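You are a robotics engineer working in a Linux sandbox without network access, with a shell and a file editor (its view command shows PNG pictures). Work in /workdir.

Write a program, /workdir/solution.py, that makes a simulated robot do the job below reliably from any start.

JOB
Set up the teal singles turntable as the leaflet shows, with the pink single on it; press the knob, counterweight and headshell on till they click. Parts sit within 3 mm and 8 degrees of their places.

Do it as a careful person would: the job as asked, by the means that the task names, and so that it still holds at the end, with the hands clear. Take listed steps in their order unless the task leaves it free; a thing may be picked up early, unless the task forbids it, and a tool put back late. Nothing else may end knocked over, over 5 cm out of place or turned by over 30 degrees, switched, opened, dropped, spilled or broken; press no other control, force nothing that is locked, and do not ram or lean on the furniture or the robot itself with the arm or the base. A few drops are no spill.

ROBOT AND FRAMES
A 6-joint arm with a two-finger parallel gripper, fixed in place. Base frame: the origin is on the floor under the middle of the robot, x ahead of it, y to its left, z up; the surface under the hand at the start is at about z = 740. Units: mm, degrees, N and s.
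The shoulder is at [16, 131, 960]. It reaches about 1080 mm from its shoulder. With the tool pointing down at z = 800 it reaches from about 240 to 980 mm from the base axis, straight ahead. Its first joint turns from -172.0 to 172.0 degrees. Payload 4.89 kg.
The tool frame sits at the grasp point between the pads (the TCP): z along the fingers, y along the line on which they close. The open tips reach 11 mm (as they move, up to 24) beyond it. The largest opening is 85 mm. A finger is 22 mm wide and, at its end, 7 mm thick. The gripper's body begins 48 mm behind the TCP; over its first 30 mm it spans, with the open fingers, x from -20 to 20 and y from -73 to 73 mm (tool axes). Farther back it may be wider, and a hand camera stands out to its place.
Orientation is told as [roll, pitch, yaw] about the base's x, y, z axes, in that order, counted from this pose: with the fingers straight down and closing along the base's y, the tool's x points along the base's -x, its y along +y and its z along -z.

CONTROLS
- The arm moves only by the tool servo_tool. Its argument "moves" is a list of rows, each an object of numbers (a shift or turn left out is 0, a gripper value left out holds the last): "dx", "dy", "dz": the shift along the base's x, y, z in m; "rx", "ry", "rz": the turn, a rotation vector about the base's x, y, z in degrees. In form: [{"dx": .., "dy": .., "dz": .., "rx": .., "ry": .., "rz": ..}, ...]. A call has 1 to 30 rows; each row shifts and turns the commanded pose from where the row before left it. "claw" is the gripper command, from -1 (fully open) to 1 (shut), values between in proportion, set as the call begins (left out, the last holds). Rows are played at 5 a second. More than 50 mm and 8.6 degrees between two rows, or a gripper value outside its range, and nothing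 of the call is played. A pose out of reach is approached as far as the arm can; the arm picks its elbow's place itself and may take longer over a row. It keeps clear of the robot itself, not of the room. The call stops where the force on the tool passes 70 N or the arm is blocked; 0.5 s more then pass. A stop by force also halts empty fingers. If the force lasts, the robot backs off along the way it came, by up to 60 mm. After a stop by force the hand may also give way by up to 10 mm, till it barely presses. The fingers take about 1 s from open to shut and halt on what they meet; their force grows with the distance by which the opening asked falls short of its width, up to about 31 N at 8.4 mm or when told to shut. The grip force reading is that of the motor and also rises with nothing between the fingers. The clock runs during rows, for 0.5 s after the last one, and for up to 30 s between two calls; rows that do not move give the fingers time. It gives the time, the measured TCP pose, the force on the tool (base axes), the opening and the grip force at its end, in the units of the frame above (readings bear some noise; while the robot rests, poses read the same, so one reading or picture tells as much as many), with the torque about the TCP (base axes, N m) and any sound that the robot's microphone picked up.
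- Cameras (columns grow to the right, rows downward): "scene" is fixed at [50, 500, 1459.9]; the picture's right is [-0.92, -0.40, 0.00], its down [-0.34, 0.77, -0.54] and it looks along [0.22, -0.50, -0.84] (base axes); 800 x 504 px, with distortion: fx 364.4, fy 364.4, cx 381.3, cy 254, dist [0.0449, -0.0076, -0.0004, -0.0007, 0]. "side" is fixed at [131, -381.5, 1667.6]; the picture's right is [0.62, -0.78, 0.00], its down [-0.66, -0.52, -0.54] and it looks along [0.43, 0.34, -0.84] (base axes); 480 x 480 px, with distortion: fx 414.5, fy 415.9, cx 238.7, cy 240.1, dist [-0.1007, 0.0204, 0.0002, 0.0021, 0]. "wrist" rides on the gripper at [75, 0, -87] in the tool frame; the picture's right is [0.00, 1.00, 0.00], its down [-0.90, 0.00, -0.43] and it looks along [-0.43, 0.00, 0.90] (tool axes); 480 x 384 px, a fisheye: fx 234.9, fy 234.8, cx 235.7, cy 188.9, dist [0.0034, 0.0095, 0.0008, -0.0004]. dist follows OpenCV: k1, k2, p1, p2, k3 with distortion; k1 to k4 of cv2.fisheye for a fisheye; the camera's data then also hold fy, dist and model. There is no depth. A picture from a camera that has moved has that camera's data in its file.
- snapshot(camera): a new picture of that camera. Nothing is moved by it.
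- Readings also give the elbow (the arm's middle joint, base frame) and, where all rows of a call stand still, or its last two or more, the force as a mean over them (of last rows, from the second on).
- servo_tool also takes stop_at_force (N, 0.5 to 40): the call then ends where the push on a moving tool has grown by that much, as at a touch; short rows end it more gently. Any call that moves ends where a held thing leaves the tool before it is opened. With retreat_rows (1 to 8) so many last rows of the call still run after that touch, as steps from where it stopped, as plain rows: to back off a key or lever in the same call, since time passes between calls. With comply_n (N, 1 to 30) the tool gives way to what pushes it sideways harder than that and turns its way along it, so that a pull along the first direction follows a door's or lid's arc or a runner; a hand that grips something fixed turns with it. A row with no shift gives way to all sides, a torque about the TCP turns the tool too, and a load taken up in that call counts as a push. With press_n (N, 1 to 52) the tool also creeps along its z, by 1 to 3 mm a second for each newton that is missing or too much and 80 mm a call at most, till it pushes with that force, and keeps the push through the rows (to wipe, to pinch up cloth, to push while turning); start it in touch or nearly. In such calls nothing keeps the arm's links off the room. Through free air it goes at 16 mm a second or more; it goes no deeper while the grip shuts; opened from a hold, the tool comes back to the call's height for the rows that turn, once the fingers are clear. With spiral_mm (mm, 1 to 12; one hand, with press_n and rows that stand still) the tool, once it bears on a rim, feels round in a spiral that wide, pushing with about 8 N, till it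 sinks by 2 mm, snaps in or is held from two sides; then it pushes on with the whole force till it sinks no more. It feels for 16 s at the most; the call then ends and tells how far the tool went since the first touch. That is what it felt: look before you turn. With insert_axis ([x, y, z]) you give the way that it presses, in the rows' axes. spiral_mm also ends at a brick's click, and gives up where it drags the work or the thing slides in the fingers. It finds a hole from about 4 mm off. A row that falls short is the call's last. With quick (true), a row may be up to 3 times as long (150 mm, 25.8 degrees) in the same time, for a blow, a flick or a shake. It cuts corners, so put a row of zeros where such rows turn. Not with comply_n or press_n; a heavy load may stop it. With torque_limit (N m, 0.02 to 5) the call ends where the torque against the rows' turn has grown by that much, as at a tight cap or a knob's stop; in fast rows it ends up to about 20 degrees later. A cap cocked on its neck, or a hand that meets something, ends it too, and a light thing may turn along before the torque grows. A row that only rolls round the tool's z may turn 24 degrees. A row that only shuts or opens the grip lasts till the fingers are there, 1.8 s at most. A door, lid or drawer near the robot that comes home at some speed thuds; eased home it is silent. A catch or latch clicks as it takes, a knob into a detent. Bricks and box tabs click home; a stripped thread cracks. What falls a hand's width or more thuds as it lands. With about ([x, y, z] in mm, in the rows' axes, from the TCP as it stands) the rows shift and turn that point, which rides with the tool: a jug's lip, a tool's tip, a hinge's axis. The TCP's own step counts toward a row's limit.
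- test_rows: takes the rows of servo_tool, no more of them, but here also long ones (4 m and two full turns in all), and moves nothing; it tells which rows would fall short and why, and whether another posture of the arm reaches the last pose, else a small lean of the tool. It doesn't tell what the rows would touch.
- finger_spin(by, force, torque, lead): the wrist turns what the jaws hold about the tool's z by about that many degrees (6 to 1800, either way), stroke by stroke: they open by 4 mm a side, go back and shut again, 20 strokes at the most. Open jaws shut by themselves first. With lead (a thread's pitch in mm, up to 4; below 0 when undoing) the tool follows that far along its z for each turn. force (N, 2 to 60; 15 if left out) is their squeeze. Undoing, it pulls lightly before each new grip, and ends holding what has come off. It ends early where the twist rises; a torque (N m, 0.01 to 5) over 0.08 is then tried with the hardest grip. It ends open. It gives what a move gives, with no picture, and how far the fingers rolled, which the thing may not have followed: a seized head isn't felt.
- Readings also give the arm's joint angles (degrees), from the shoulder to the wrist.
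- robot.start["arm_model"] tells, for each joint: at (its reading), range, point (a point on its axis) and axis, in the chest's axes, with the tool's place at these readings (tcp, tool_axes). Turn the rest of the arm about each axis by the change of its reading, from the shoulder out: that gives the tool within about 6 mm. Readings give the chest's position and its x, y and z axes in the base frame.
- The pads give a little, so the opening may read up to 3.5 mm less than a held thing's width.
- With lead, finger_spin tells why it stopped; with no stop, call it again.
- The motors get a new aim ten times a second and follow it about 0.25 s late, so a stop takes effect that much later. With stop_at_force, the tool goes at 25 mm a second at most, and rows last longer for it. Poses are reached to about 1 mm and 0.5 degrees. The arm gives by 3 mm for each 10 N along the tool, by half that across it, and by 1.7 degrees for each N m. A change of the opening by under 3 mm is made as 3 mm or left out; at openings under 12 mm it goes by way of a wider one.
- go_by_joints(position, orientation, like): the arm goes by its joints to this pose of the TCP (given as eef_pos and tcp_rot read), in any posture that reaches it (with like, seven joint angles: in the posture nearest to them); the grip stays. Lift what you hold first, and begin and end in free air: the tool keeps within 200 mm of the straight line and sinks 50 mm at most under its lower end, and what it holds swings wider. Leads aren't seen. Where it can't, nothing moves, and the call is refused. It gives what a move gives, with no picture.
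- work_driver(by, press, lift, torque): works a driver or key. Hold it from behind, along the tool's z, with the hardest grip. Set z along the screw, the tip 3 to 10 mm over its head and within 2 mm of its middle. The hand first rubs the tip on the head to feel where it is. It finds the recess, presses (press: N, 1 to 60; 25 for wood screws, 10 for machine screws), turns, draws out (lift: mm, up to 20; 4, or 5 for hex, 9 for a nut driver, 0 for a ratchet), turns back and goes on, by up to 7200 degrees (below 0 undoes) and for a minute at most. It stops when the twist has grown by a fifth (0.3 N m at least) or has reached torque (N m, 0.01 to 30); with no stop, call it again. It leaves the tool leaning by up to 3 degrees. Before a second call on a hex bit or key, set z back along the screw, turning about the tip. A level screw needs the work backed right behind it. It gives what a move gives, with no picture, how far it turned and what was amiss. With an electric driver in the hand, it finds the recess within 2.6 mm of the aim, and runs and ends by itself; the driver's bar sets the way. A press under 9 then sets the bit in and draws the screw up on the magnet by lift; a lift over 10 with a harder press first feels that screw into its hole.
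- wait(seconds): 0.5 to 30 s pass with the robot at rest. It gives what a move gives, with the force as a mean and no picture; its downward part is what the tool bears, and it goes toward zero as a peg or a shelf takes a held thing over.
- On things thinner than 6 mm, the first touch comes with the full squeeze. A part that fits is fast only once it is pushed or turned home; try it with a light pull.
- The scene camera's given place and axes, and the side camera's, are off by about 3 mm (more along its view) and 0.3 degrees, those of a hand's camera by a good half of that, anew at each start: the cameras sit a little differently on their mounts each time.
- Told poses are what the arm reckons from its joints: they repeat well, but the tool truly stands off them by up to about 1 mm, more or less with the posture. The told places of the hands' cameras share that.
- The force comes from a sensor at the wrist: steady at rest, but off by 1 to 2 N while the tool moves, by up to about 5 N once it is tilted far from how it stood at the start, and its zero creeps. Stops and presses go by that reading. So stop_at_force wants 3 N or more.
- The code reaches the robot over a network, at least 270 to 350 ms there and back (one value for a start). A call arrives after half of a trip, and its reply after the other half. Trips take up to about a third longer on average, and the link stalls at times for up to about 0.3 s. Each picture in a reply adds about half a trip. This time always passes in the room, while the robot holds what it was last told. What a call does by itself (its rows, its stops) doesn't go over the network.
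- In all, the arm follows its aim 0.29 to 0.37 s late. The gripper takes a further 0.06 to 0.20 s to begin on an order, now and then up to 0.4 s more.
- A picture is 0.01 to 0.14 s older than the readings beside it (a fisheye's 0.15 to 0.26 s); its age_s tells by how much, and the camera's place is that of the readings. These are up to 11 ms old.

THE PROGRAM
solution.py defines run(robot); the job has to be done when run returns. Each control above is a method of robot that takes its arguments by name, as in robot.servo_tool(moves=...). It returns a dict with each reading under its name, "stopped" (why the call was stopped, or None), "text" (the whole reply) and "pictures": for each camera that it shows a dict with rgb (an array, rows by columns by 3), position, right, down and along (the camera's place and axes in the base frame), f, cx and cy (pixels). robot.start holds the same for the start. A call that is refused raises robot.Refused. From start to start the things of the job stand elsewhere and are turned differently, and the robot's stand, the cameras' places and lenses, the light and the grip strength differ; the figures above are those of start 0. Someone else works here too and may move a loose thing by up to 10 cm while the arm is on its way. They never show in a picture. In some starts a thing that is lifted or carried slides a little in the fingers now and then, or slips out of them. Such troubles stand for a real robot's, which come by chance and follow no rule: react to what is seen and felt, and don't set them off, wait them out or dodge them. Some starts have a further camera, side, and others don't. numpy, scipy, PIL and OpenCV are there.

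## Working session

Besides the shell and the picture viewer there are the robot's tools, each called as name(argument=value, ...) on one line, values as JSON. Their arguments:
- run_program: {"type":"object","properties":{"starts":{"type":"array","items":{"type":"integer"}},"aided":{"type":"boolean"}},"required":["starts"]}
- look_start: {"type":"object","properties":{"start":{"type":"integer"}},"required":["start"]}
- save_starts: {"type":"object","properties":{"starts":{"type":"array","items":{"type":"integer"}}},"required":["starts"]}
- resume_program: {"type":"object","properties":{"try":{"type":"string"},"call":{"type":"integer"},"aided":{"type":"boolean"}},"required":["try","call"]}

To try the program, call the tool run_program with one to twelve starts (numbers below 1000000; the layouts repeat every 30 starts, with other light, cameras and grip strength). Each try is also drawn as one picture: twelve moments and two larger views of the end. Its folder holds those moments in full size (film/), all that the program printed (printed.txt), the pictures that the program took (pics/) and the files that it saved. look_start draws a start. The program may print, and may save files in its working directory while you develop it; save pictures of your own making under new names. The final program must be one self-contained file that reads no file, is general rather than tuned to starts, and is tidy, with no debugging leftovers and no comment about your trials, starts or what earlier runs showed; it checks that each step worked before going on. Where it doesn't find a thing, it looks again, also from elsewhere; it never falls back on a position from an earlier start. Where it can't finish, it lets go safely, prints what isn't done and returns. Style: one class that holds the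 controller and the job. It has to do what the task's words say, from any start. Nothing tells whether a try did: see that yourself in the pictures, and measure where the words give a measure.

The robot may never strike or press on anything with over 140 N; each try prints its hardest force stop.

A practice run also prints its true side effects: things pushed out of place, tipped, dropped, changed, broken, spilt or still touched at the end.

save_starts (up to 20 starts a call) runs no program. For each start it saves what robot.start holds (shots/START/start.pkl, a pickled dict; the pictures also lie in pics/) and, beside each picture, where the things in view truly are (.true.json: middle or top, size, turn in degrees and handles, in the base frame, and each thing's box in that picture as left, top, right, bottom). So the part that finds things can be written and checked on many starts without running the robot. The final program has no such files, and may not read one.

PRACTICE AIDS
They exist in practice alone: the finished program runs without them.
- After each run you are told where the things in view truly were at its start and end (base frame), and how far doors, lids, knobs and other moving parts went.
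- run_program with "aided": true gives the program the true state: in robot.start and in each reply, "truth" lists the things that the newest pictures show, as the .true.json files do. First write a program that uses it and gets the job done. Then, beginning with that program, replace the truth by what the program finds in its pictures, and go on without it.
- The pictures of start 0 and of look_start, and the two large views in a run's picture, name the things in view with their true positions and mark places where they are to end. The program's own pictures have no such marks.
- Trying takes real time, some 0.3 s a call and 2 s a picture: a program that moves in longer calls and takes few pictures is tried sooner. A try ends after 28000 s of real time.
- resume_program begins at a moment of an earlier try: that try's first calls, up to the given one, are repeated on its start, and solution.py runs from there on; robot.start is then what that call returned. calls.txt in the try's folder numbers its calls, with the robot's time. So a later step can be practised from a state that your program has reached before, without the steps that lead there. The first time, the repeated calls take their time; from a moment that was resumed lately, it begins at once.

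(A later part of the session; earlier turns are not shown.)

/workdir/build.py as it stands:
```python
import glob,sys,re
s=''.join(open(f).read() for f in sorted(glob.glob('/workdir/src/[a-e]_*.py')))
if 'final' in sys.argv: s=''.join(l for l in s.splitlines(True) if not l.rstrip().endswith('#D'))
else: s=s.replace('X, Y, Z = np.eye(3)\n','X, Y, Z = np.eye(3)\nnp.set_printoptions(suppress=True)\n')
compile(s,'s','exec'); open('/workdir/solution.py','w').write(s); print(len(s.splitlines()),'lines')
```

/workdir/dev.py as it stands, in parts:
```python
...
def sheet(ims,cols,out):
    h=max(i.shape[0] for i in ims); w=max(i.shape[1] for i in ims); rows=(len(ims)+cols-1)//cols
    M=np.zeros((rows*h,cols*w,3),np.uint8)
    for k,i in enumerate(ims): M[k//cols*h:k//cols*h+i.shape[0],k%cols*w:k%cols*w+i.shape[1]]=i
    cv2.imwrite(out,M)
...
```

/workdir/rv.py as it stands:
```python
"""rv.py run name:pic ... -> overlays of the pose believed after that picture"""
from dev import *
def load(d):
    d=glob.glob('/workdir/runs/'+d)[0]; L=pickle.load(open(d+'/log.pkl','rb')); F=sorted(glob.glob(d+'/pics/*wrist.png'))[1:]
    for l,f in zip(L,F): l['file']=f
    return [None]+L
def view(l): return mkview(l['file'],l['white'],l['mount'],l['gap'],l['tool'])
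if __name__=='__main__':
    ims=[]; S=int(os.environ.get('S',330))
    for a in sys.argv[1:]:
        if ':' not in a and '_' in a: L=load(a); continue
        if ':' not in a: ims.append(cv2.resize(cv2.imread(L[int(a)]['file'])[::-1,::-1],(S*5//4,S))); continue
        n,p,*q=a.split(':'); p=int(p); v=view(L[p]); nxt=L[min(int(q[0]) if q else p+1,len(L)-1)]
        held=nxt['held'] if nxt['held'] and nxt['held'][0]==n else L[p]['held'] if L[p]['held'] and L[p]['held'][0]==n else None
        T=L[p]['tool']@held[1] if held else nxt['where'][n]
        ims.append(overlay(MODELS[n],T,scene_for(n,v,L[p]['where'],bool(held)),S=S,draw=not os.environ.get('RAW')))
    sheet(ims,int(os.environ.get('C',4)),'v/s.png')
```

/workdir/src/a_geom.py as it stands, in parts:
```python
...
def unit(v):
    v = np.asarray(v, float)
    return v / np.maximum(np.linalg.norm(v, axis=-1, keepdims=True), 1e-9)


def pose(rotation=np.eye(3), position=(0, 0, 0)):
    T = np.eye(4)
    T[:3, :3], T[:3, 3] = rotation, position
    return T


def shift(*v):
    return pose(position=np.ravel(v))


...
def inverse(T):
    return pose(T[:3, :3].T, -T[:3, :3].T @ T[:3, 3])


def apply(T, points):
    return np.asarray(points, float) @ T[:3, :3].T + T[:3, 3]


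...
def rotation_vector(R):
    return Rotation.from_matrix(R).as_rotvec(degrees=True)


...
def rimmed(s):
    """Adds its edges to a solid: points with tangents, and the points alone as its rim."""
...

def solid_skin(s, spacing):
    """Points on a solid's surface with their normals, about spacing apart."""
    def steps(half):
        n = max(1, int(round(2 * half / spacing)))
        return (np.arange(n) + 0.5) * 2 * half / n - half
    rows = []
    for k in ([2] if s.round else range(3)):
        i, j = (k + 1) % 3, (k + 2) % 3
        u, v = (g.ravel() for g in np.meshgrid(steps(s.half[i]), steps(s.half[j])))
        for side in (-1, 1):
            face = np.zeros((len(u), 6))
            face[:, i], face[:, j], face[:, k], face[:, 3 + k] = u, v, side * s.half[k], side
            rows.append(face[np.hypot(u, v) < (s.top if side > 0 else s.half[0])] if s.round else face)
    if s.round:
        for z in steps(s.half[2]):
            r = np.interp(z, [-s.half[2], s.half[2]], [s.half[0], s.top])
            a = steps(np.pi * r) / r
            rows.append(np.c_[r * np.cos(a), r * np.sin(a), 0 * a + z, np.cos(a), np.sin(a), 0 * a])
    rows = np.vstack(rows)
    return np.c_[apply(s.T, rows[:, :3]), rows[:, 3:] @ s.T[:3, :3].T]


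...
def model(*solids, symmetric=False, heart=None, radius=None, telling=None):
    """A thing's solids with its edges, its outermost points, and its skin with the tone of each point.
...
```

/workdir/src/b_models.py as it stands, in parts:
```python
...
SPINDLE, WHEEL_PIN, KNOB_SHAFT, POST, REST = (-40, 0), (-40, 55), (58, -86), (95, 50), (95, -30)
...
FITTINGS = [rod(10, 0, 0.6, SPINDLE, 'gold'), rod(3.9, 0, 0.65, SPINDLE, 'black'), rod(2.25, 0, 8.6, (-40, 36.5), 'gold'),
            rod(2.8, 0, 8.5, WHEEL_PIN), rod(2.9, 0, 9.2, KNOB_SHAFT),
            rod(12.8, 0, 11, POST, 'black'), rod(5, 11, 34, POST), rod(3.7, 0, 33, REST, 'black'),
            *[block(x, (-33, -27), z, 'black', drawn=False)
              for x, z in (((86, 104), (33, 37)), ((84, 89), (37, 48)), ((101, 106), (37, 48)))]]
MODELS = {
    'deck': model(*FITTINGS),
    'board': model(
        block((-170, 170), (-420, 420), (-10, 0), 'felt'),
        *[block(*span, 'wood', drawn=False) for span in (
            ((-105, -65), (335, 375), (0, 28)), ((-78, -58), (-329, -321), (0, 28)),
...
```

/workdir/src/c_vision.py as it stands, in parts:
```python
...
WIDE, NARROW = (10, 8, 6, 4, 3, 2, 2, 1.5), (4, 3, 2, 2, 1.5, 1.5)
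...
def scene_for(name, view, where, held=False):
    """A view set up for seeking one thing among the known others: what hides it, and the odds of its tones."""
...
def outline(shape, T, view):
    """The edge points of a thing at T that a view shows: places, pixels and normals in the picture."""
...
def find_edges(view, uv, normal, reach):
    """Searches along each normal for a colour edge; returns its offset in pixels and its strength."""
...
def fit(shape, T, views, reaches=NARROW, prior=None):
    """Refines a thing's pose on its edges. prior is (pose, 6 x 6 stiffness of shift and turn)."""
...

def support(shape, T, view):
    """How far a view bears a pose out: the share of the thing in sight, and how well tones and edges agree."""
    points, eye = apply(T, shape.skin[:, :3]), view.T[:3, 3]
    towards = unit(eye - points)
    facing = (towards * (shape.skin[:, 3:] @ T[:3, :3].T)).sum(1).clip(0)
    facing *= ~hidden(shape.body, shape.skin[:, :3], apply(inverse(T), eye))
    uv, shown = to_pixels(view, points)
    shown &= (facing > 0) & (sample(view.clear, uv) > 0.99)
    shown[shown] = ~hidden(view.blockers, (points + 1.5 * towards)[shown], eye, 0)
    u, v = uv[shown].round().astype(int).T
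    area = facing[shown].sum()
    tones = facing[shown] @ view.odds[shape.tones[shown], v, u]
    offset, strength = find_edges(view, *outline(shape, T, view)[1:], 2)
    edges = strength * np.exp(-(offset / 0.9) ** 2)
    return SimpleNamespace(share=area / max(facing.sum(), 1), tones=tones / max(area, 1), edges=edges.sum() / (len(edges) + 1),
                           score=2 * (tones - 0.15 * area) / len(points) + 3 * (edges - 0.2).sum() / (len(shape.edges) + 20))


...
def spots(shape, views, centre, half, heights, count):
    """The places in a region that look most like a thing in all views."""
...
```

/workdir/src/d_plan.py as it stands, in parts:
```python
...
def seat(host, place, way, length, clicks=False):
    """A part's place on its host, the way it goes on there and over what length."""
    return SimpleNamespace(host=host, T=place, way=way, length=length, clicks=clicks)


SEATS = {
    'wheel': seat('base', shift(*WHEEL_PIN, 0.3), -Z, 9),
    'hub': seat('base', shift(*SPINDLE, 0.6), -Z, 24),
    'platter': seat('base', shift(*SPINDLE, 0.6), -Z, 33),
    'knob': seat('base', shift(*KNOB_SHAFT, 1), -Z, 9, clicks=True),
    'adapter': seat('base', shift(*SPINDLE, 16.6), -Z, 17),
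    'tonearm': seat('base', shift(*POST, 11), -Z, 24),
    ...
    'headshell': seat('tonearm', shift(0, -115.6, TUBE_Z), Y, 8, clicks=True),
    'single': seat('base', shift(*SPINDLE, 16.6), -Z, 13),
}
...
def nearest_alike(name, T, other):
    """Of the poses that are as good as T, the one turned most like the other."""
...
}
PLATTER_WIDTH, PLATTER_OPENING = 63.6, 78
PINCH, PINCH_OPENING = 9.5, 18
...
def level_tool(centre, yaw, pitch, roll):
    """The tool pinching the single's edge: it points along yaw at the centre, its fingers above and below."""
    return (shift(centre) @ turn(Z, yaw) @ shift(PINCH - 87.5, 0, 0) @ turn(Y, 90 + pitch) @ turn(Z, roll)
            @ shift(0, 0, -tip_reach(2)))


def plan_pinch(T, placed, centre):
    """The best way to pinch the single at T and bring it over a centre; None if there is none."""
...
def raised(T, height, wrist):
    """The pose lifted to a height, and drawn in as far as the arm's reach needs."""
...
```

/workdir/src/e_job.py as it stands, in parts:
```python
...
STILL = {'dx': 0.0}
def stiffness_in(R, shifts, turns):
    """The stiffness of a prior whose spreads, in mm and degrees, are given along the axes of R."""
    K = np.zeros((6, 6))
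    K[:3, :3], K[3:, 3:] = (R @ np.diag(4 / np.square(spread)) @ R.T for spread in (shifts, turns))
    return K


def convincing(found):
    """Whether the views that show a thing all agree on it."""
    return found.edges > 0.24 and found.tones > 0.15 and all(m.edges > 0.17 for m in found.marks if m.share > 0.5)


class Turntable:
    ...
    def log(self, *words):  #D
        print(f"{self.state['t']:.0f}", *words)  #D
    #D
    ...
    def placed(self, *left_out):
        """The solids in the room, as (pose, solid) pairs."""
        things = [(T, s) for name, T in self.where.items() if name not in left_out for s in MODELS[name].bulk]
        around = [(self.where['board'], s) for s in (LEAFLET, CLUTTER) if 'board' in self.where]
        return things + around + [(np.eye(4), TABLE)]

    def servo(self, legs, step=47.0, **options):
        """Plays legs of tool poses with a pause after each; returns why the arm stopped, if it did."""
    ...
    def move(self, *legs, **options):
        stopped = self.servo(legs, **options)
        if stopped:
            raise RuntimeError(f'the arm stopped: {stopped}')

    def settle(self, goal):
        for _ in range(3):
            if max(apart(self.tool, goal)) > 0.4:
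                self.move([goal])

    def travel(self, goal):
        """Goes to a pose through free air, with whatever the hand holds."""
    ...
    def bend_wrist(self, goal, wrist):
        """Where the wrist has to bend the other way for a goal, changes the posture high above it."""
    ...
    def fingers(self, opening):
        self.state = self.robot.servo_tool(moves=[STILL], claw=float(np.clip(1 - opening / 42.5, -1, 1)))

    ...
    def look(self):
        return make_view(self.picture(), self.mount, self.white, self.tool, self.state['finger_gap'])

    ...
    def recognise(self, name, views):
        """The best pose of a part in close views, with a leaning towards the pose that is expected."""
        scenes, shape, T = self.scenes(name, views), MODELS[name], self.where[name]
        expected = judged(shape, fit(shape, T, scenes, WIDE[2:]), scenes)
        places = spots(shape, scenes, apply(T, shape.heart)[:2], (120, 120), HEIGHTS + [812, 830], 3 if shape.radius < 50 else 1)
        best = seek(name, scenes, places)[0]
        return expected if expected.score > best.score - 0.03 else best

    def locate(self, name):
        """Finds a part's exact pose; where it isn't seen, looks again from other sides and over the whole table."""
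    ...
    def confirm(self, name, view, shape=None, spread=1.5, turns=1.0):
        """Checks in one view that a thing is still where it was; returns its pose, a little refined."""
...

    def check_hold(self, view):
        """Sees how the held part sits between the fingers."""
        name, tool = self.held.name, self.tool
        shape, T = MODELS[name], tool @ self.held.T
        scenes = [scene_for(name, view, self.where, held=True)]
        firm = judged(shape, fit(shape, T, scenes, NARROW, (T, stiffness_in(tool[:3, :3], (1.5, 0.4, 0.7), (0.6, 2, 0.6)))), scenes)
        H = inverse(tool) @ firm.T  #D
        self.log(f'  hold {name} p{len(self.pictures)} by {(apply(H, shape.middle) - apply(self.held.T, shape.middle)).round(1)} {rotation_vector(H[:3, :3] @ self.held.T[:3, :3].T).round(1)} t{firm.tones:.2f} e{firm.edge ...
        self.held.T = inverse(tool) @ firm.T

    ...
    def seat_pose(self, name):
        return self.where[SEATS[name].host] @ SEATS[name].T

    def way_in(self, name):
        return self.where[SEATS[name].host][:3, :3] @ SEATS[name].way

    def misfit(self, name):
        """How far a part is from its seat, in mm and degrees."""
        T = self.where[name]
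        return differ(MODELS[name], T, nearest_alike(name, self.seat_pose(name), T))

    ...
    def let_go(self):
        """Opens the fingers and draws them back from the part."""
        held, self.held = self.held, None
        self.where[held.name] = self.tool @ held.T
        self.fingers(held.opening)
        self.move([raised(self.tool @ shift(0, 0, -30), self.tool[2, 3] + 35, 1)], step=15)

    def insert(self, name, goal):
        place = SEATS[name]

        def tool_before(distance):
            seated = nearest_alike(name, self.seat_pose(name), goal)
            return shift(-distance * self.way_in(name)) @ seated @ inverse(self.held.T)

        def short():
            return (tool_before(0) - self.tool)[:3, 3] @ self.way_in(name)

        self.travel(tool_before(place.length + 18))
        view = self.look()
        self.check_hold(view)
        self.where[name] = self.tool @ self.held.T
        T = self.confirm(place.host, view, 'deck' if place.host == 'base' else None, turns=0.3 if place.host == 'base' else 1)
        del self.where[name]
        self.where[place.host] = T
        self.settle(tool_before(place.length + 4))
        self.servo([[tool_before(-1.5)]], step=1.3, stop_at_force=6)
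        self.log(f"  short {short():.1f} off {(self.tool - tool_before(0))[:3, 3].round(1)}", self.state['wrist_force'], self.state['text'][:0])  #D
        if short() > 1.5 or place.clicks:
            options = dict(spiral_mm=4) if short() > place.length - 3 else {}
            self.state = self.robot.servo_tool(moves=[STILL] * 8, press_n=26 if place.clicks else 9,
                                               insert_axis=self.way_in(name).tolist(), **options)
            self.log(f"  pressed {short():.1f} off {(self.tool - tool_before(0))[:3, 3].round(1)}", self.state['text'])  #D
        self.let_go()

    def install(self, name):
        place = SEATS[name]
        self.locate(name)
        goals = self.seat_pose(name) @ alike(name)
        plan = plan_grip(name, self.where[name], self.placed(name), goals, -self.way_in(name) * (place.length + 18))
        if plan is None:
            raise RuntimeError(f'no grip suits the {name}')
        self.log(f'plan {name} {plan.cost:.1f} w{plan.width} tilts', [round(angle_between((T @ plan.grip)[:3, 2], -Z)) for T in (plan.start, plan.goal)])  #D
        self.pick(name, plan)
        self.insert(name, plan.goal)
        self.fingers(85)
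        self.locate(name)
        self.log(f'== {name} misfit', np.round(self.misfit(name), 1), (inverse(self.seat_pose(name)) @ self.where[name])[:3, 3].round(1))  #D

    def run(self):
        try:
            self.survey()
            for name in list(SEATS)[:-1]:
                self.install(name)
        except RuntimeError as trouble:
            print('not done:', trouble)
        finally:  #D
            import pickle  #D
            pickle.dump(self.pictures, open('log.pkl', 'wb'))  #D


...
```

View /workdir/v/s.png

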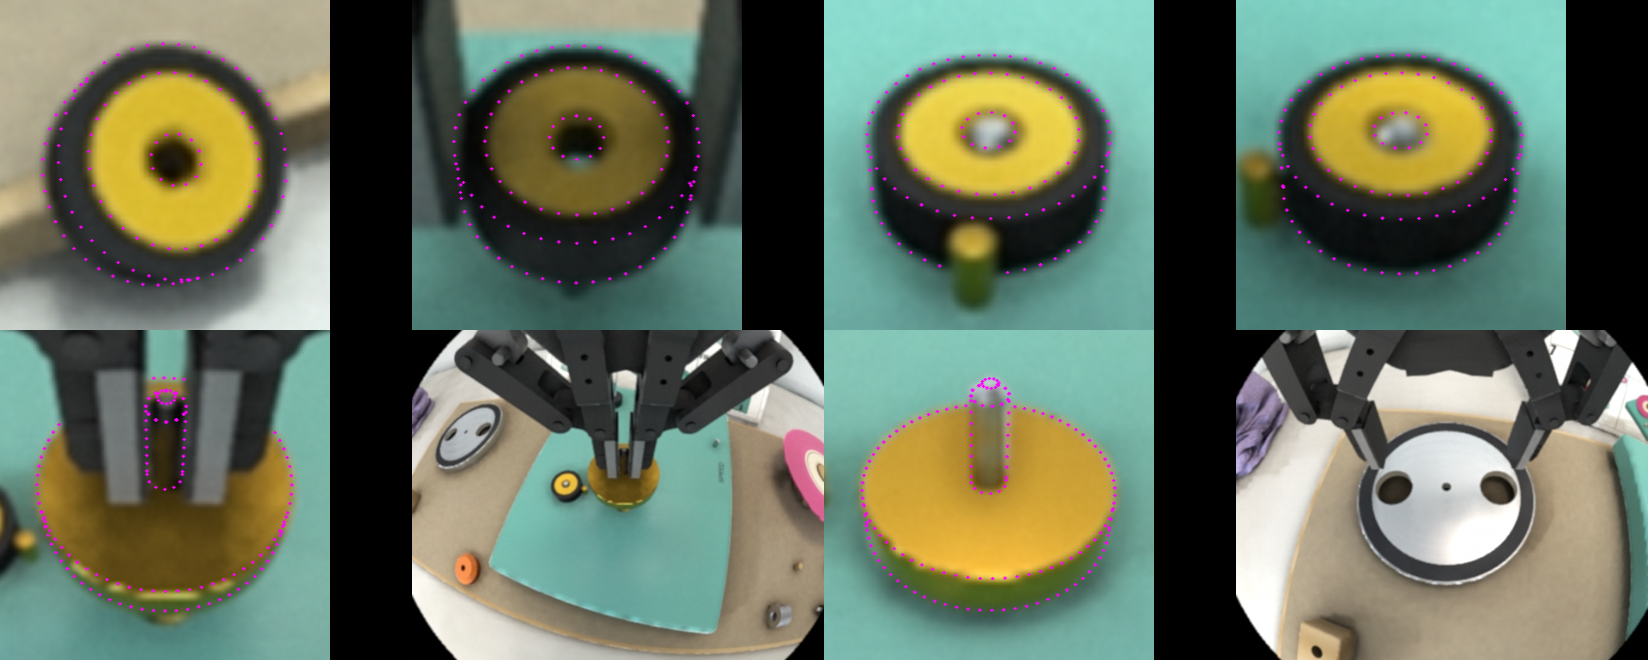

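```bash
cd /workdir && python - <<'E'
p='src/d_plan.py'; s=open(p).read()
s=s.replace("PLATTER_WIDTH, PLATTER_OPENING = 63.6, 78","PLATTER_WIDTH, PLATTER_OPENING = 55, 78")
s=s.replace("shift(*WHEEL_PIN, 0.3)","shift(*WHEEL_PIN, 0)").replace("'hub': seat('base', shift(*SPINDLE, 0.6)","'hub': seat('base', shift(*SPINDLE, 1)")
open(p,'w').write(s)
p='src/e_job.py'; s=open(p).read()
s=s.replace('''        print(f"{self.state['t']:.0f}", *words)  #D''','''        print(f"{self.state['t']:.0f}", *words, file=open('log.txt', 'a'))  #D''')
s=s.replace("return found.edges > 0.24 and found.tones > 0.15 and all(","return found.edges > 0.24 and found.edges + found.tones / 2 > 0.33 and all(")
s=s.replace('''    def install(self, name):
        place = SEATS[name]
        self.locate(name)
''','''    def lay_single(self):
        """Pinches the single's edge, lowers its hole over the adapter's cone and lets it slide down."""
        shape = MODELS['single']
        centre = apply(self.where['base'], (*SPINDLE, 28))
        plan = plan_pinch(self.where['single'], self.placed('single'), centre)
        if plan is None:
            raise RuntimeError('no grip suits the single')
        self.log('plan single', plan)  #D
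        pick, place, middle = plan.pick, plan.place, apply(self.where['single'], shape.middle)
        tool = level_tool(middle, pick.yaw, pick.pitch, pick.roll)
        before = shift(-30 * unit(tool[:3, 2] * (1, 1, 0))) @ tool
        self.fingers(PINCH_OPENING)
        self.bend_wrist(before, pick.wrist)
        self.travel(raised(before, before[2, 3] + 50, pick.wrist))
        self.confirm('single', self.look())
        self.move([before], step=15)
        self.settle(before)
        self.move([tool], step=3, stop_at_force=6)
        self.settle(tool)
        self.look()  #D
        self.fingers(0)
        self.log(f"  gap {self.state['finger_gap']} force {self.state['wrist_force']} off {(self.tool - tool)[:3, 3].round(1)}")  #D
        del self.where['single']
        lifted = level_tool(middle + 30 * Z, pick.yaw, 0, pick.roll)
        self.held = SimpleNamespace(name='single', T=inverse(lifted) @ shift(middle + 30 * Z - shape.middle), opening=PINCH_OPENING)
        self.move([lifted], step=4)
        self.log(f"  gap {self.state['finger_gap']} force {self.state['wrist_force']}")  #D
        self.look()  #D
        tool = level_tool(centre, place.yaw, place.pitch, place.roll)
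        above = shift((20 + 2.7 * place.pitch) * Z) @ tool
        self.bend_wrist(above, place.wrist)
        self.travel(above)
        self.check_hold(self.look())
        self.settle(above)
        self.servo([[tool]], step=2, stop_at_force=8)
        self.log(f"  gap {self.state['finger_gap']} force {self.state['wrist_force']} off {(self.tool - tool)[:3, 3].round(1)}")  #D
        self.look()  #D
        self.held = None
        self.fingers(PINCH_OPENING)
        self.look()  #D
        away = shift(-30 * unit(tool[:3, 2] * (1, 1, 0))) @ tool
        self.move([away], [raised(away, away[2, 3] + 60, place.wrist)], step=10)
        self.where['single'] = self.seat_pose('single')
        self.fingers(85)
        self.locate('single')
        self.log('== single misfit', np.round(self.misfit('single'), 1), (inverse(self.seat_pose('single')) @ self.where['single'])[:3, 3].round(1))  #D

    def install(self, name):
        place = SEATS[name]
        self.locate(name)
        if name == 'single':
            return self.lay_single()
''')
s=s.replace("list(SEATS)[:-1]","SEATS")
open(p,'w').write(s)
E
python build.py
```

```text
1444 lines
```

run_program(starts=[0,12,1], aided=true)

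```text
start 0: the program ran to its end; ended at 425 s after 183 calls; force stops 0; side effects: none; picture: runs/011_start0/film.png
truly, at the start (base frame, mm): singles turntable middle [718.0, 38.0, 794.0], turned -5.0 degrees; spindle hub middle [625.0, 405.0, 782.0], turned -90.0 degrees; drive wheel middle [618.0, 463.0, 755.0], turned -141.0 degrees; small platter middle [770.0, 335.0, 758.0], turned -82.0 degrees; centre adapter middle [572.0, 212.0, 756.0], turned -32.0 degrees; pink vinyl single middle [772.0, -250.0, 796.0], turned -90.0 degrees; short tonearm middle [609.0, -393.0, 752.0], turned 98.0 degrees; red headshell middle [580.0, -254.0, 758.0], turned -10.0 degrees; tonearm counterweight middle [582.0, -155.0, 763.0], turned 0.0 degrees; cream speed knob middle [511.0, -304.0, 748.0], turned -46.0 degrees
truly, at the end (base frame, mm): singles turntable middle [718.0, 38.0, 794.0], turned -5.0 degrees; spindle hub middle [678.0, 41.0, 796.0], turned -119.0 degrees; drive wheel middle [683.0, 96.0, 795.0], turned -136.0 degrees; small platter middle [678.0, 41.0, 802.0], turned -5.0 degrees; centre adapter middle [572.0, 212.0, 756.0], turned -32.0 degrees; pink vinyl single middle [772.0, -250.0, 796.0], turned -90.0 degrees; short tonearm middle [609.0, -393.0, 752.0], turned 98.0 degrees; red headshell middle [580.0, -254.0, 758.0], turned -10.0 degrees; tonearm counterweight middle [582.0, -155.0, 763.0], turned 0.0 degrees; cream speed knob middle [769.0, -53.0, 798.0], turned -19.0 degrees; beige felt board middle [710.0, 50.0, 770.0], turned -90.0 degrees; turntable leaflet middle [1007.0, 25.0, 873.0], turned -93.0 degrees
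not done: the knob was not found

start 12: the program ran to its end; ended at 297 s after 130 calls; force stops 0; side effects: sp knob is still touched; picture: runs/011_start12/film.png
truly, at the start (base frame, mm): singles turntable middle [640.0, 50.0, 794.0], turned -90.0 degrees; spindle hub middle [589.0, 457.0, 778.0], turned -5.0 degrees; drive wheel middle [486.0, 364.0, 753.0], turned 67.0 degrees; small platter middle [720.0, 335.0, 758.0], turned -82.0 degrees; centre adapter middle [586.0, 341.0, 756.0], turned 126.0 degrees; pink vinyl single middle [722.0, -250.0, 796.0], turned -90.0 degrees; short tonearm middle [594.0, -167.0, 762.0], turned -177.0 degrees; red headshell middle [530.0, -254.0, 758.0], turned -10.0 degrees; tonearm counterweight middle [532.0, -155.0, 763.0], turned 0.0 degrees; cream speed knob middle [565.0, -333.0, 758.0], turned 59.0 degrees; beige felt board middle [660.0, 50.0, 770.0], turned -90.0 degrees
truly, at the end (base frame, mm): singles turntable middle [640.0, 50.0, 794.0], turned -90.0 degrees; spindle hub middle [640.0, 90.0, 796.0], turned -36.0 degrees; drive wheel middle [695.0, 90.0, 795.0], turned 62.0 degrees; small platter middle [640.0, 90.0, 802.0], turned -90.0 degrees; centre adapter middle [586.0, 341.0, 756.0], turned 126.0 degrees; pink vinyl single middle [722.0, -250.0, 796.0], turned -90.0 degrees; short tonearm middle [594.0, -167.0, 762.0], turned -177.0 degrees; red headshell middle [530.0, -254.0, 758.0], turned -10.0 degrees; tonearm counterweight middle [532.0, -155.0, 763.0], turned 0.0 degrees; cream speed knob middle [553.0, -8.0, 827.0], turned 88.0 degrees; beige felt board middle [660.0, 50.0, 770.0], turned -90.0 degrees; turntable leaflet middle [966.0, 40.0, 873.0], turned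 -90.0 degrees
not done: the base has moved

start 1: the program ran to its end; ended at 355 s after 151 calls; force stops 0; side effects: none; picture: runs/011_start1/film.png
truly, at the start (base frame, mm): singles turntable middle [753.0, 47.0, 794.0], turned 177.0 degrees; spindle hub middle [697.0, 545.0, 763.0], turned -15.0 degrees; drive wheel middle [560.0, 342.0, 745.0], turned -80.0 degrees; small platter middle [820.0, 385.0, 758.0], turned -82.0 degrees; centre adapter middle [586.0, 208.0, 755.0], turned 58.0 degrees; pink vinyl single middle [822.0, -200.0, 796.0], turned -90.0 degrees; short tonearm middle [678.0, -154.0, 762.0], turned -177.0 degrees; red headshell middle [630.0, -204.0, 758.0], turned -10.0 degrees; tonearm counterweight middle [632.0, -105.0, 763.0], turned 0.0 degrees; cream speed knob middle [692.0, -281.0, 758.0], turned 41.0 degrees; beige felt board middle [760.0, 100.0, 770.0], turned -90.0 degrees
truly, at the end (base frame, mm): singles turntable middle [753.0, 47.0, 794.0], turned 177.0 degrees; spindle hub middle [793.0, 45.0, 796.0], turned -86.0 degrees; drive wheel middle [790.0, -10.0, 795.0], turned -44.0 degrees; small platter middle [793.0, 45.0, 802.0], turned -3.0 degrees; centre adapter middle [586.0, 208.0, 755.0], turned 58.0 degrees; pink vinyl single middle [822.0, -200.0, 796.0], turned -90.0 degrees; short tonearm middle [678.0, -154.0, 762.0], turned -177.0 degrees; red headshell middle [630.0, -204.0, 758.0], turned -10.0 degrees; tonearm counterweight middle [632.0, -105.0, 763.0], turned 0.0 degrees; cream speed knob middle [699.0, 136.0, 798.0], turned 85.0 degrees; beige felt board middle [760.0, 100.0, 770.0], turned -90.0 degrees
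not done: no grip suits the adapter
```

```bash
cd /workdir && sed -n '/plan platter/,$p' runs/011_start0/log.txt | cut -c1-900; echo; sed -n '/plan platter/,$p' runs/011_start12/log.txt | cut -c1-300; echo;  sed -n '/plan hub/,$p' runs/011_start1/log.txt | cut -c1-300
```

```text
208 plan platter 0.3 w55 tilts [0, 0]
216   confirm platter p30 by [-0.  -0.3  0.1] [-0.  -0.   0.1] t0.73 e0.52 sh0.94
222   gap 54.8 for 55 force [-1.7, 1.0, 0.8] off [ 0.3 -0.   0.1]
228   hold platter p31 by [-0.   0.3  0.1] [ 0.  -0.4 -0.2] t0.66 e0.42 sh0.86
228   confirm base p31 by [ 0.2 -0.1 -0. ] [ 0.  -0.  -0.1] t0.58 e0.26 sh0.38
240    stopped: stopped in row 29: the force on the tool changed by as much as was asked; the commanded pose now lies on the row's line, as far along as the tool got [-0.9, 0.0, -2.8]
240   short 2.8 off [ 0.  -0.3  2.8] [-0.9, 0.0, -2.8] 
242   pressed 2.7 off [ 0.2 -0.4  2.7] t: 242.2
eef_pos: [678.1, 41.2, 821.2]
tcp_rot: [0.0, 0.4, 85.3]
wrist_force: [-3.3, -0.2, 5.9]
mean force: [-2.61, -0.79, 5.13]
wrist_torque: [0.08, -0.07, 0.03]
finger_gap: 54.8
grip_force: 30.7
joint angles: [-8.5, 30.4, 0.0, 101.8, 132.2, 90.4, -93.8]
elbow: [274.1, -25.1, 1327.0]
joints allow a turn about the tool's z of: [260.0, -80.0]
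chest position: [-0.3, 0.1, 960.0]
chest axes: [[1.0, 0.0, 0.0002], [0.0, 1.0, 0.0], [-0.0002, 0.0, 1.0]]
260   platter p34 at [677.9  41.6 801.8] tilt 0 s2.7 t0.62 e0.55 1.0/0.55 1.0/0.60 1.0/0.60 err [-0.1  0.6 -0.2] tt0
260 == platter misfit [2.6 0.2] [0.4 0.1 2.5]
275   knob p37 at [ 511.2 -303.7  747.5] tilt 3 s1.6 t0.40 e0.40 1.0/0.40 1.0/0.45 1.0/0.42 err [ 0.2  0.3 -0.5] tt0
275 plan knob 1.0 w22 tilts [3, 0]
282   confirm knob p38 by [-0.5  0.1 -0. ] [ 0. -0.  0.] t0.25 e0.37 sh1.00
293   gap 22.0 for 22 force [-0.9, 0.0, -0.1] off [-0.  -0.6 -0.6]
298   hold knob p39 by [ 0.3 -0.   0.1] [ 0.  -0.1  0. ] t0.49 e0.36 sh1.00
298   confirm base p39 by [ 0.   0.3 -0. ] [ 0.  0. -0.] t0.53 e0.28 sh0.37
306   short -0.5 off [ 0.2 -0.1 -0.5] [-0.6, 0.4, 2.1] 
308   pressed -8.2 off [ 1.3 -0.2 -8.2] t: 308.4
eef_pos: [769.8, -52.3, 813.7]
tcp_rot: [0.0, -0.1, -4.6]
wrist_force: [-4.9, 3.2, 25.4]
mean force: [-4.76, 1.78, 19.13]
wrist_torque: [-0.04, 0.02, 0.01]
finger_gap: 21.5
grip_force: 30.8
joint angles: [-15.1, 41.0, 0.0, 84.1, 125.1, 90.0, -10.4]
elbow: [331.1, -66.1, 1281.0]
joints allow a turn about the tool's z of: [180.0, -160.0]
chest position: [-0.5, 0.1, 960.0]
chest axes: [[1.0, 0.0, 0.0007], [0.0, 1.0, -0.0001], [-0.0007, 0.0001, 1.0]]
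heard: snap
326   knob p42 at [658.6  74.6 826.4] tilt 18 s0.7 t0.22 e0.47 0.9/0.61 0.1/0.00 0.0/0.00 err [-110.4  127.6   28.4] tt0
342   knob p45 at [767.5 -51.2 803.5] tilt 151 s0.6 t0.29 e0.28 0.0/0.00 1.0/0.28 1.0/0.32 err [-1.5  1.8  5.5] tt0
374   knob p53 at [649.5  71.1 827.2] tilt 21 s0.7 t0.17 e0.43 1.0/0.54 0.1/0.00 0.0/0.00 err [-119.5  124.1   29.2] tt0
389   knob p56 at [767.4 -51.8 798.6] tilt 0 s1.1 t-0.06 e0.54 1.0/0.59 1.0/0.59 0.0/0.00 err [-1.6  1.2  0.6] tt0
424   knob p64 at [768.4 -52.  798.5] tilt 74 s0.5 t0.42 e0.20 1.0/0.28 1.0/0.11 1.0/0.25 err [-0.6  1.   0.5] tt0

204 plan platter 0.1 w55 tilts [0, 0]
211   confirm platter p30 by [-0.2  0.1  0.1] [-0.  -0.  -0.1] t0.73 e0.54 sh0.94
222   gap 54.7 for 55 force [0.2, -0.6, 0.0] off [-0.1 -0.5 -0. ]
227   hold platter p31 by [ 0.5 -0.  -0.4] [-0.   0.2  0.1] t0.62 e0.47 sh0.86
227   confirm base p31 by [ 0.1 -0.   0. ] [ 0. -0. -0.] t0.55 e0.27 sh0.38
236    stopped: stopped in row 30: the force on the tool changed by as much as was asked; the commanded pose now lies on the row's line, as far along as the tool got [0.5, 0.1, -3.2]
236   short 2.8 off [-0.2 -0.2  2.8] [0.5, 0.1, -3.2] 
239   pressed 2.8 off [-0.1 -0.3  2.8] t: 239.0
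eef_pos: [639.6, 89.8, 820.7]
tcp_rot: [0.0, -0.2, 0.0]
wrist_force: [-1.8, 0.2, 4.0]
mean force: [-2.02, 0.15, 4.73]
wrist_torque: [0.0, 0.06, 0.01]
finger_gap: 54.7
grip_force: 22.8
joint angles: [-4.4, 27.0, 0.0, 107.9, 135.1, 90.0, -4.4]
elbow: [252.9, -7.8, 1339.0]
joints allow a turn about the tool's z of: [180.0, -170.0]
chest position: [-0.1, 0.0, 959.9]
chest axes: [[1.0, 0.0, 0.0001], [0.0, 1.0, 0.0], [-0.0001, 0.0, 1.0]]
254   platter p34 at [639.8  89.5 801.7] tilt 0 s2.8 t0.64 e0.57 1.0/0.61 1.0/0.62 1.0/0.59 err [-0.2 -0.5 -0.3] tt0
254 == platter misfit [2.7 0.1] [0.6 0.5 2.6]
274   knob p37 at [ 564.7 -332.7  757.6] tilt 0 s1.8 t0.44 e0.43 1.0/0.45 1.0/0.44 1.0/0.47 err [-0.3  0.3 -0.4] tt0
274 plan knob 0.9 w22 tilts [0, 0]
280   confirm knob p38 by [-0.3 -0.1 -0. ] [-0. -0.  0.] t0.71 e0.37 sh1.00
291   gap 22.1 for 22 force [0.0, -0.1, -0.3] off [ 0.4 -0.2  0.2]
296   hold knob p39 by [0.5 0.  0.1] [ 0.   0.3 -0. ] t0.55 e0.20 sh1.00
296   confirm base p39 by [-0.1 -0.1 -0. ] [-0. -0.  0.] t0.53 e0.08 sh0.38

139 plan hub 2.4 w6.8 tilts [36, 30]
156   confirm hub p22 by [ 0.3 -0.6  0. ] [ 0.  -0.   0.1] t0.63 e0.37 sh1.00
166   gap 6.6 for 6.8 force [0.4, -0.1, 0.8] off [0.1 0.4 0.2]
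174   hold hub p23 by [0.1 0.1 0.2] [ 0.1 -0.2 -0. ] t0.25 e0.46 sh0.86
174   confirm base p23 by [0.8 0.1 0. ] [-0. -0.  0.] t0.62 e0.38 sh0.60
183   short 0.5 off [0.3 0.1 0.5] [0.0, -0.1, 3.9] 
200   hub p26 at [793.6  45.  796.9] tilt 0 s2.9 t0.35 e0.56 1.0/0.57 1.0/0.62 1.0/0.61 err [0.6 0.  0.9] tt0
200 == hub misfit [0.6 0.3] [-0.1  0.1  0.6]
213   platter p29 at [820.  385.2 758.3] tilt 0 s3.2 t0.75 e0.59 1.0/0.64 1.0/0.62 1.0/0.63 err [-0.   0.2  0.3] tt0
213 plan platter 0.3 w55 tilts [0, 0]
220   confirm platter p30 by [-0.3 -0.3 -0. ] [-0.  -0.   0.1] t0.72 e0.59 sh0.93
231   gap 55.4 for 55 force [-0.1, 0.4, 0.8] off [ 0.1 -0.1  0.4]
237   hold platter p31 by [0.1 0.  0.3] [-0.1 -0.4  0.1] t0.64 e0.43 sh0.86
237   confirm base p31 by [-0.6 -0.3  0. ] [-0.  0. -0.] t0.55 e0.28 sh0.39
249    stopped: stopped in row 30: the force on the tool changed by as much as was asked; the commanded pose now lies on the row's line, as far along as the tool got [-0.2, -0.5, -1.5]
249   short 3.0 off [0.6 0.  3. ] [-0.2, -0.5, -1.5] 
252   pressed 3.0 off [0.6 0.  3. ] t: 251.6
eef_pos: [793.4, 45.1, 821.7]
tcp_rot: [-0.1, 0.1, 87.3]
wrist_force: [-2.0, -0.5, 4.6]
mean force: [-1.81, -0.46, 4.49]
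wrist_torque: [0.1, -0.03, 0.03]
finger_gap: 55.4
grip_force: 21.1
joint angles: [-6.9, 43.0, 0.0, 79.0, 122.1, 90.1, -94.2]
elbow: [347.9, -27.9, 1270.9]
joints allow a turn about the tool's z of: [270.0, -80.0]
chest position: [0.0, 0.0, 960.0]
chest axes: [[1.0, 0.0, 0.0001], [0.0, 1.0, 0.0], [-0.0001, 0.0, 1.0]]
270   platter p34 at [793.3  45.3 802.1] tilt 0 s3.0 t0.62 e0.60 1.0/0.61 1.0/0.65 1.0/0.67 err [0.3 0.3 0.1] tt0
270 == platter misfit [2.8 0.2] [-0.5 -0.4  2.8]
285   knob p37 at [ 692.3 -281.   757.6] tilt 1 s2.8 t0.73 e0.52 1.0/0.62 1.0/0.57 1.0/0.48 err [ 0.3 -0.  -0.4] tt0
285 plan knob 0.9 w22 tilts [1, 0]
293   confirm knob p38 by [-0.3 -0.1 -0. ] [-0.  0.  0.] t0.74 e0.42 sh1.00
303   gap 21.8 for 22 force [-0.3, -0.3, 1.6] off [ 0.2 -0.   0.7]
310   hold knob p39 by [0.6 0.1 0.2] [-0.   0.3  0. ] t0.53 e0.27 sh1.00
310   confirm base p39 by [ 0.2  0.4 -0. ] [-0. -0.  0.] t0.63 e0.34 sh0.55
318   short 0.2 off [-0.   0.2  0.2] [-0.8, -0.6, 5.7] 
320   pressed -6.6 off [ 0.8  0.3 -6.6] t: 320.5
eef_pos: [700.7, 136.4, 814.4]
tcp_rot: [0.0, -0.2, 12.0]
wrist_force: [-4.0, -1.4, 24.0]
mean force: [-3.96, -0.64, 19.04]
wrist_torque: [0.05, 0.22, 0.01]
finger_gap: 21.8
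grip_force: 20.5
joint angles: [0.2, 34.7, 0.0, 95.6, 130.5, 90.0, -11.8]
elbow: [302.1, 8.1, 1308.9]
joints allow a turn about the tool's z of: [180.0, -160.0]
chest position: [-0.4, -0.1, 960.0]
chest axes: [[1.0, 0.0, 0.0006], [0.0, 1.0, 0.0001], [-0.0006, -0.0001, 1.0]]
heard: snap
338   knob p42 at [699.6 136.  798.2] tilt 1 s2.2 t0.25 e0.55 1.0/0.54 1.0/0.57 1.0/0.63 err [ 0.6 -0.   0.2] tt0
338 == knob misfit [1.4 1. ] [-0.1  0.2 -1.4]
354   adapter p45 at [586.2 207.8 755.1] tilt 32 s3.5 t0.62 e0.58 1.0/0.62 1.0/0.62 1.0/0.60 err [ 0.2 -0.2  0.1] tt31
```

```bash
cd /workdir && python rv.py 011_start12 39 knob:39 38 011_start0 39 40 41 42 43
```

```text
(no output)
```

View /workdir/v/s.png

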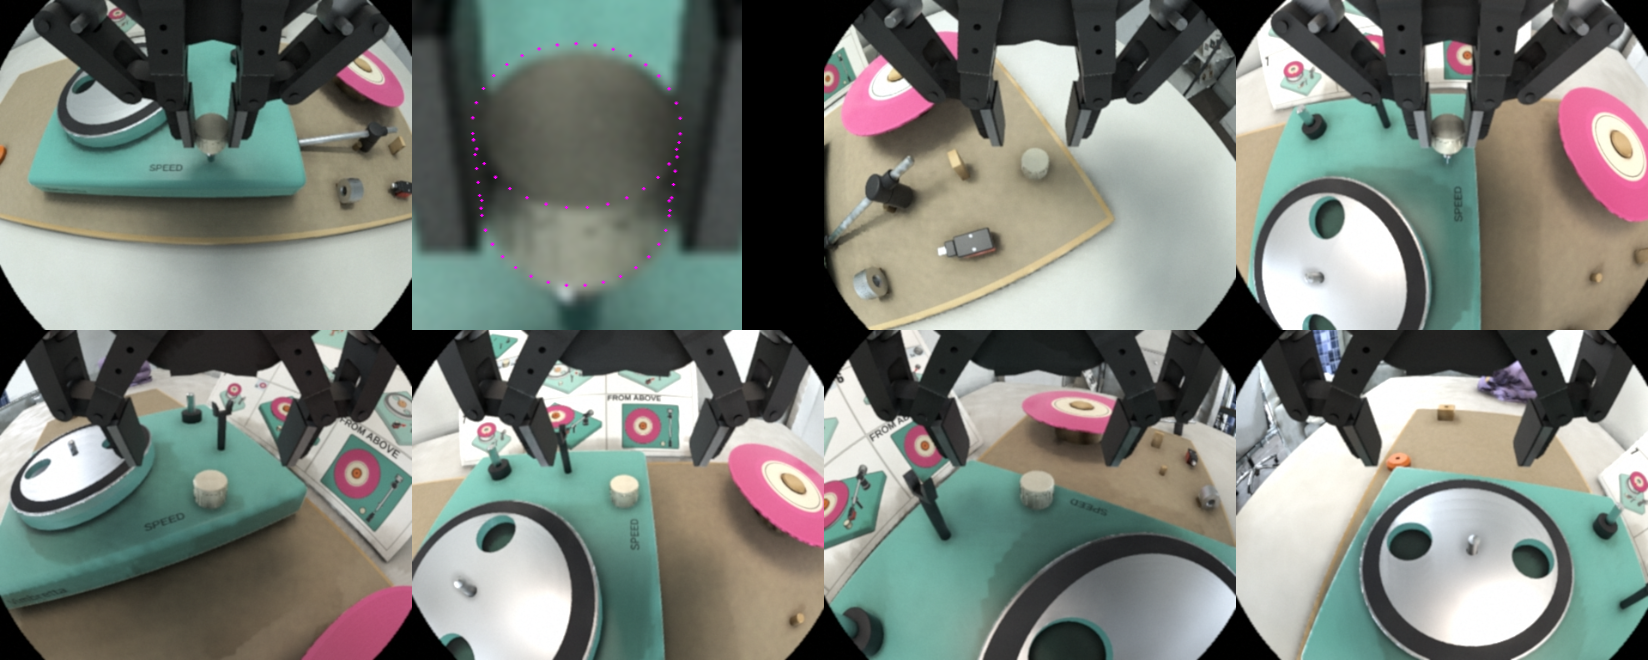

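```bash
cd /workdir && cat > full.py <<'E'
from rv import *
def full(l,W,names,k=2,held=None):
    v=view(l); im=cv2.resize(v.rgb[:,:,::-1],None,fx=k,fy=k,interpolation=cv2.INTER_CUBIC)
    for n in names:
        for p in outline(MODELS[n],W[n],scene_for(n,v,W))[1]: cv2.circle(im,tuple(int(x) for x in np.round(((p+.5)*k-.5)*8)),10,(255,0,255),-1,cv2.LINE_AA,3)
    return im[::-1,::-1].copy()
if __name__=='__main__':
    ims=[]
    for a in sys.argv[1:]:
        if ':' not in a: L=load(a); continue
        n,p,*q=a.split(':'); ims.append(full(L[int(p)],L[int(q[0] if q else p)]['where'],[x for x in n.split(',') if x]))
    sheet(ims,2,'v/s.png')
E
python full.py 011_start12 base,platter,single:39 011_start0 base,platter,single:39; cat runs/011_start12/pics/*wrist.json | python -c "
import sys,re
print(re.findall(r'age_s\": *([0-9.]+)',sys.stdin.read()))"; tail -8 runs/011_start12/calls.txt
```

```text
['0.236', '0.26', '0.237', '0.243', '0.257', '0.245', '0.259', '0.241', '0.241', '0.241', '0.246', '0.25', '0.237', '0.26', '0.256', '0.245', '0.241', '0.235', '0.254', '0.237', '0.244', '0.24', '0.251', '0.261', '0.231', '0.247', '0.233', '0.234', '0.231', '0.257', '0.253', '0.258', '0.256', '0.255', '0.245', '0.232', '0.244', '0.257', '0.244', '0.247']
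123 284.9 s servo_tool
124 286.2 s servo_tool
125 287.6 s servo_tool
126 289.0 s servo_tool
127 290.8 s servo_tool
128 292.6 s servo_tool
129 295.9 s servo_tool
130 296.2 s snapshot
```

View /workdir/v/s.png

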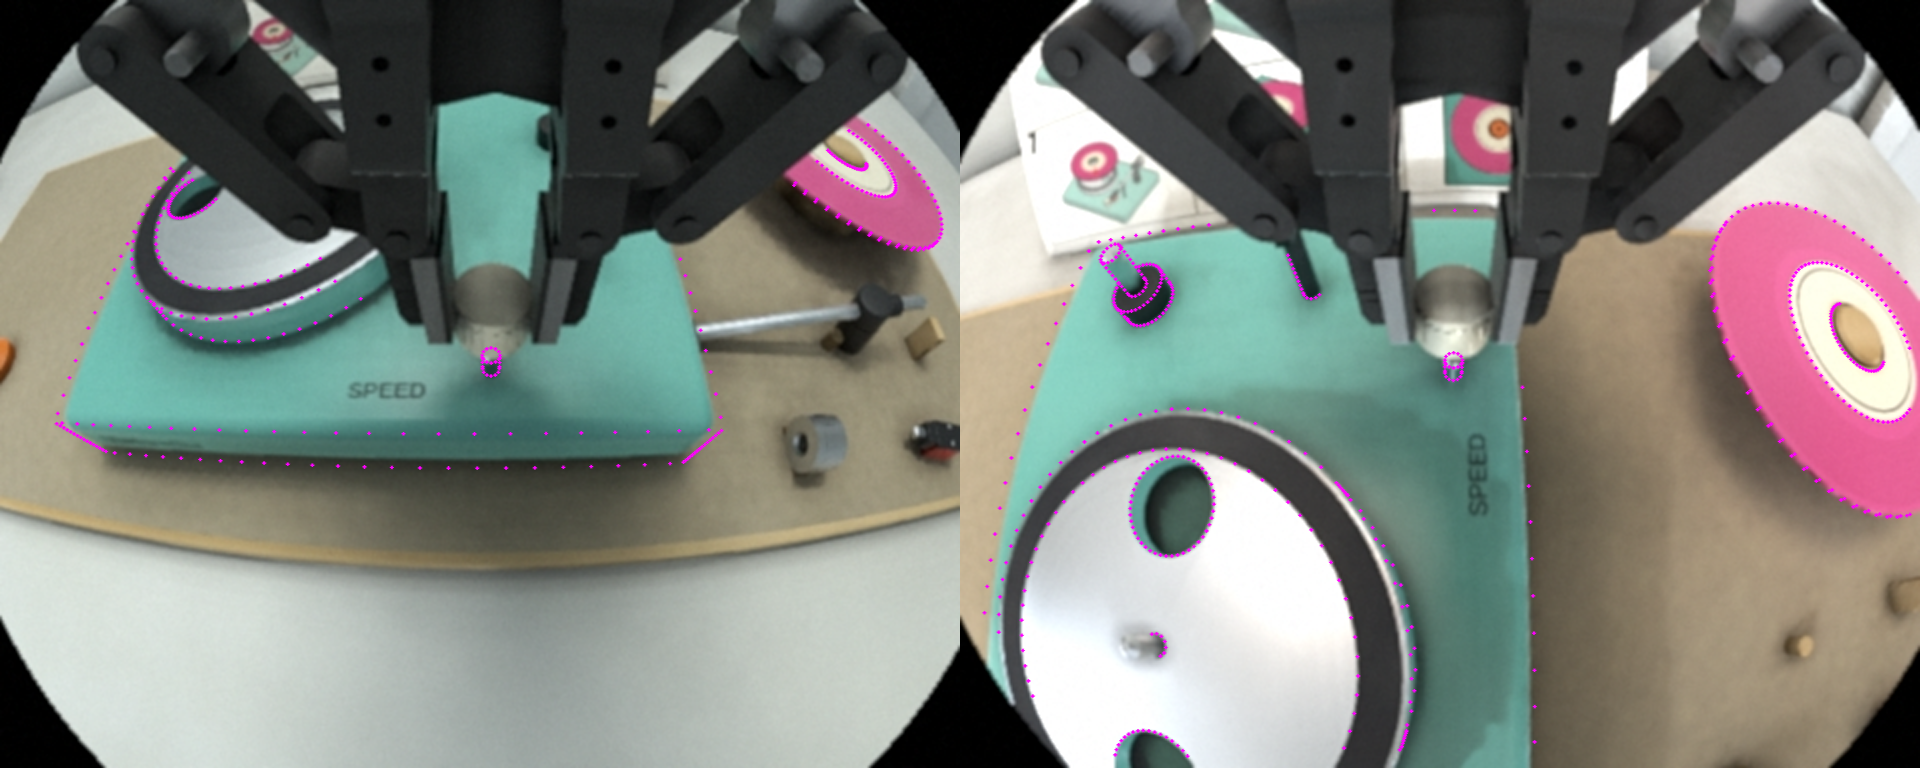

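```bash
cd /workdir && python - <<'E'
p='src/d_plan.py'; s=open(p).read()
s=s.replace("'platter': seat('base', shift(*SPINDLE, 0.6), -Z, 33)","'platter': seat('base', shift(*SPINDLE, 3.6), -Z, 30)").replace("shift(*KNOB_SHAFT, 1), -Z, 9","shift(*KNOB_SHAFT, 0), -Z, 10")
s=s.replace("shift(*SPINDLE, 16.6), -Z, 17","shift(*SPINDLE, 19.6), -Z, 14").replace("shift(*SPINDLE, 16.6), -Z, 13","shift(*SPINDLE, 19.6), -Z, 14")
open(p,'w').write(s)
p='src/a_geom.py'; s=open(p).read()
s=s.replace('''def solid_skin(''','''def reframed(T, s, **changes):
    return rimmed(SimpleNamespace(**{**vars(s), 'T': T @ s.T, **changes}))


def solid_skin(''')
open(p,'w').write(s)
p='src/c_vision.py'; s=open(p).read()
s=s.replace('''def support(shape, T, view):''','''def edge_marks(shape, T, view):
    """For each edge point in sight, how well the picture has an edge just there."""
    offset, strength = find_edges(view, *outline(shape, T, view)[1:], 2)
    return strength * np.exp(-(offset / 0.9) ** 2)


def support(shape, T, view):''')
s=s.replace('''    offset, strength = find_edges(view, *outline(shape, T, view)[1:], 2)
    edges = strength * np.exp(-(offset / 0.9) ** 2)
    return SimpleNamespace(share''','''    edges = edge_marks(shape, T, view)
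    return SimpleNamespace(share''')
open(p,'w').write(s)
p='src/e_job.py'; s=open(p).read()
s=s.replace("(*SPINDLE, 28))","(*SPINDLE, 30))")
s=s.replace('''    def check_hold(''','''    def confirm_base(self, view):
        """Checks in one view that the turntable is still where it was, and refines its pose."""
        T = self.where['base']
        parts = [reframed(inverse(T) @ self.where[name], s) for name in self.fitted for s in MODELS[name].solids]
        shape = model(reframed(np.eye(4), MODELS['base'].solids[0], drawn=False), *FITTINGS, *parts)
        loose = {name: P for name, P in self.where.items() if name not in self.fitted}
        scene = scene_for('base', view, loose)
        refined = fit(shape, T, [scene], NARROW, (T, stiffness_in(np.eye(3), (1, 1, 0.2), (0.1, 0.1, 0.3))))
        marks = edge_marks(shape, refined, scene)
        self.log(f'  confirm base p{len(self.pictures)} by {(refined - T)[:3, 3].round(1)} {rotation_vector(refined[:3, :3] @ T[:3, :3].T).round(1)} e{marks.mean():.2f} n{len(marks)}')  #D
        if len(marks) > 15 and marks.mean() < 0.17:
            raise RuntimeError('the base has moved')
        for name in ['base'] + self.fitted:
            self.where[name] = refined @ inverse(T) @ self.where[name]

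    def check_hold(''')
s=s.replace('''        T = self.confirm(place.host, view, 'deck' if place.host == 'base' else None, turns=0.3 if place.host == 'base' else 1)
        del self.where[name]
        self.where[place.host] = T
''','''        if place.host == 'base':
            self.confirm_base(view)
        else:
            self.where[place.host] = self.confirm(place.host, view)
        del self.where[name]
''')
a=s.index("        if short() > 1.5 or place.clicks:"); b=s.index("    def lay_single")
s=s[:a]+'''        if short() > place.length - 3:
            self.state = self.robot.servo_tool(moves=[STILL] * 4, press_n=9, insert_axis=self.way_in(name).tolist(), spiral_mm=4)
            self.log(f"  spiral {short():.1f} off {(self.tool - tool_before(0))[:3, 3].round(1)}", self.state['text'])  #D
        for force in (8, 12, 16, 20, 25, 30) if place.clicks else ():
            if 'heard' in self.state['text'] or short() < -3:
                break
            self.state = self.robot.servo_tool(moves=[STILL] * 3, press_n=force, insert_axis=self.way_in(name).tolist())
            self.log(f"  pressed {force} {short():.1f} off {(self.tool - tool_before(0))[:3, 3].round(1)}", self.state['wrist_force'])  #D
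        self.let_go()
        self.where[name] = nearest_alike(name, self.seat_pose(name), goal)

'''+s[b:]
s=s.replace('''        self.fingers(85)
        self.locate(name)
''','''        self.fingers(85)
        self.locate(name)
        self.fitted.append(name)
''')
s=s.replace('''        places = spots(shape, scenes, apply(T, shape.heart)[:2], (120, 120)''','''        if convincing(expected) and max(self.misfit(name) if SEATS[name].host in self.where else (9,)) < 1:
            return expected
        places = spots(shape, scenes, apply(T, shape.heart)[:2], (120, 120)''')
s=s.replace('''        print(f"{self.state['t']:.0f}", *words, file''','''        print(f"{self.state['t']:.0f}", *words, *[l for l in self.state['text'].splitlines() if 'heard' in l], file''')
open(p,'w').write(s)
E
python build.py
```

```text
1477 lines
```

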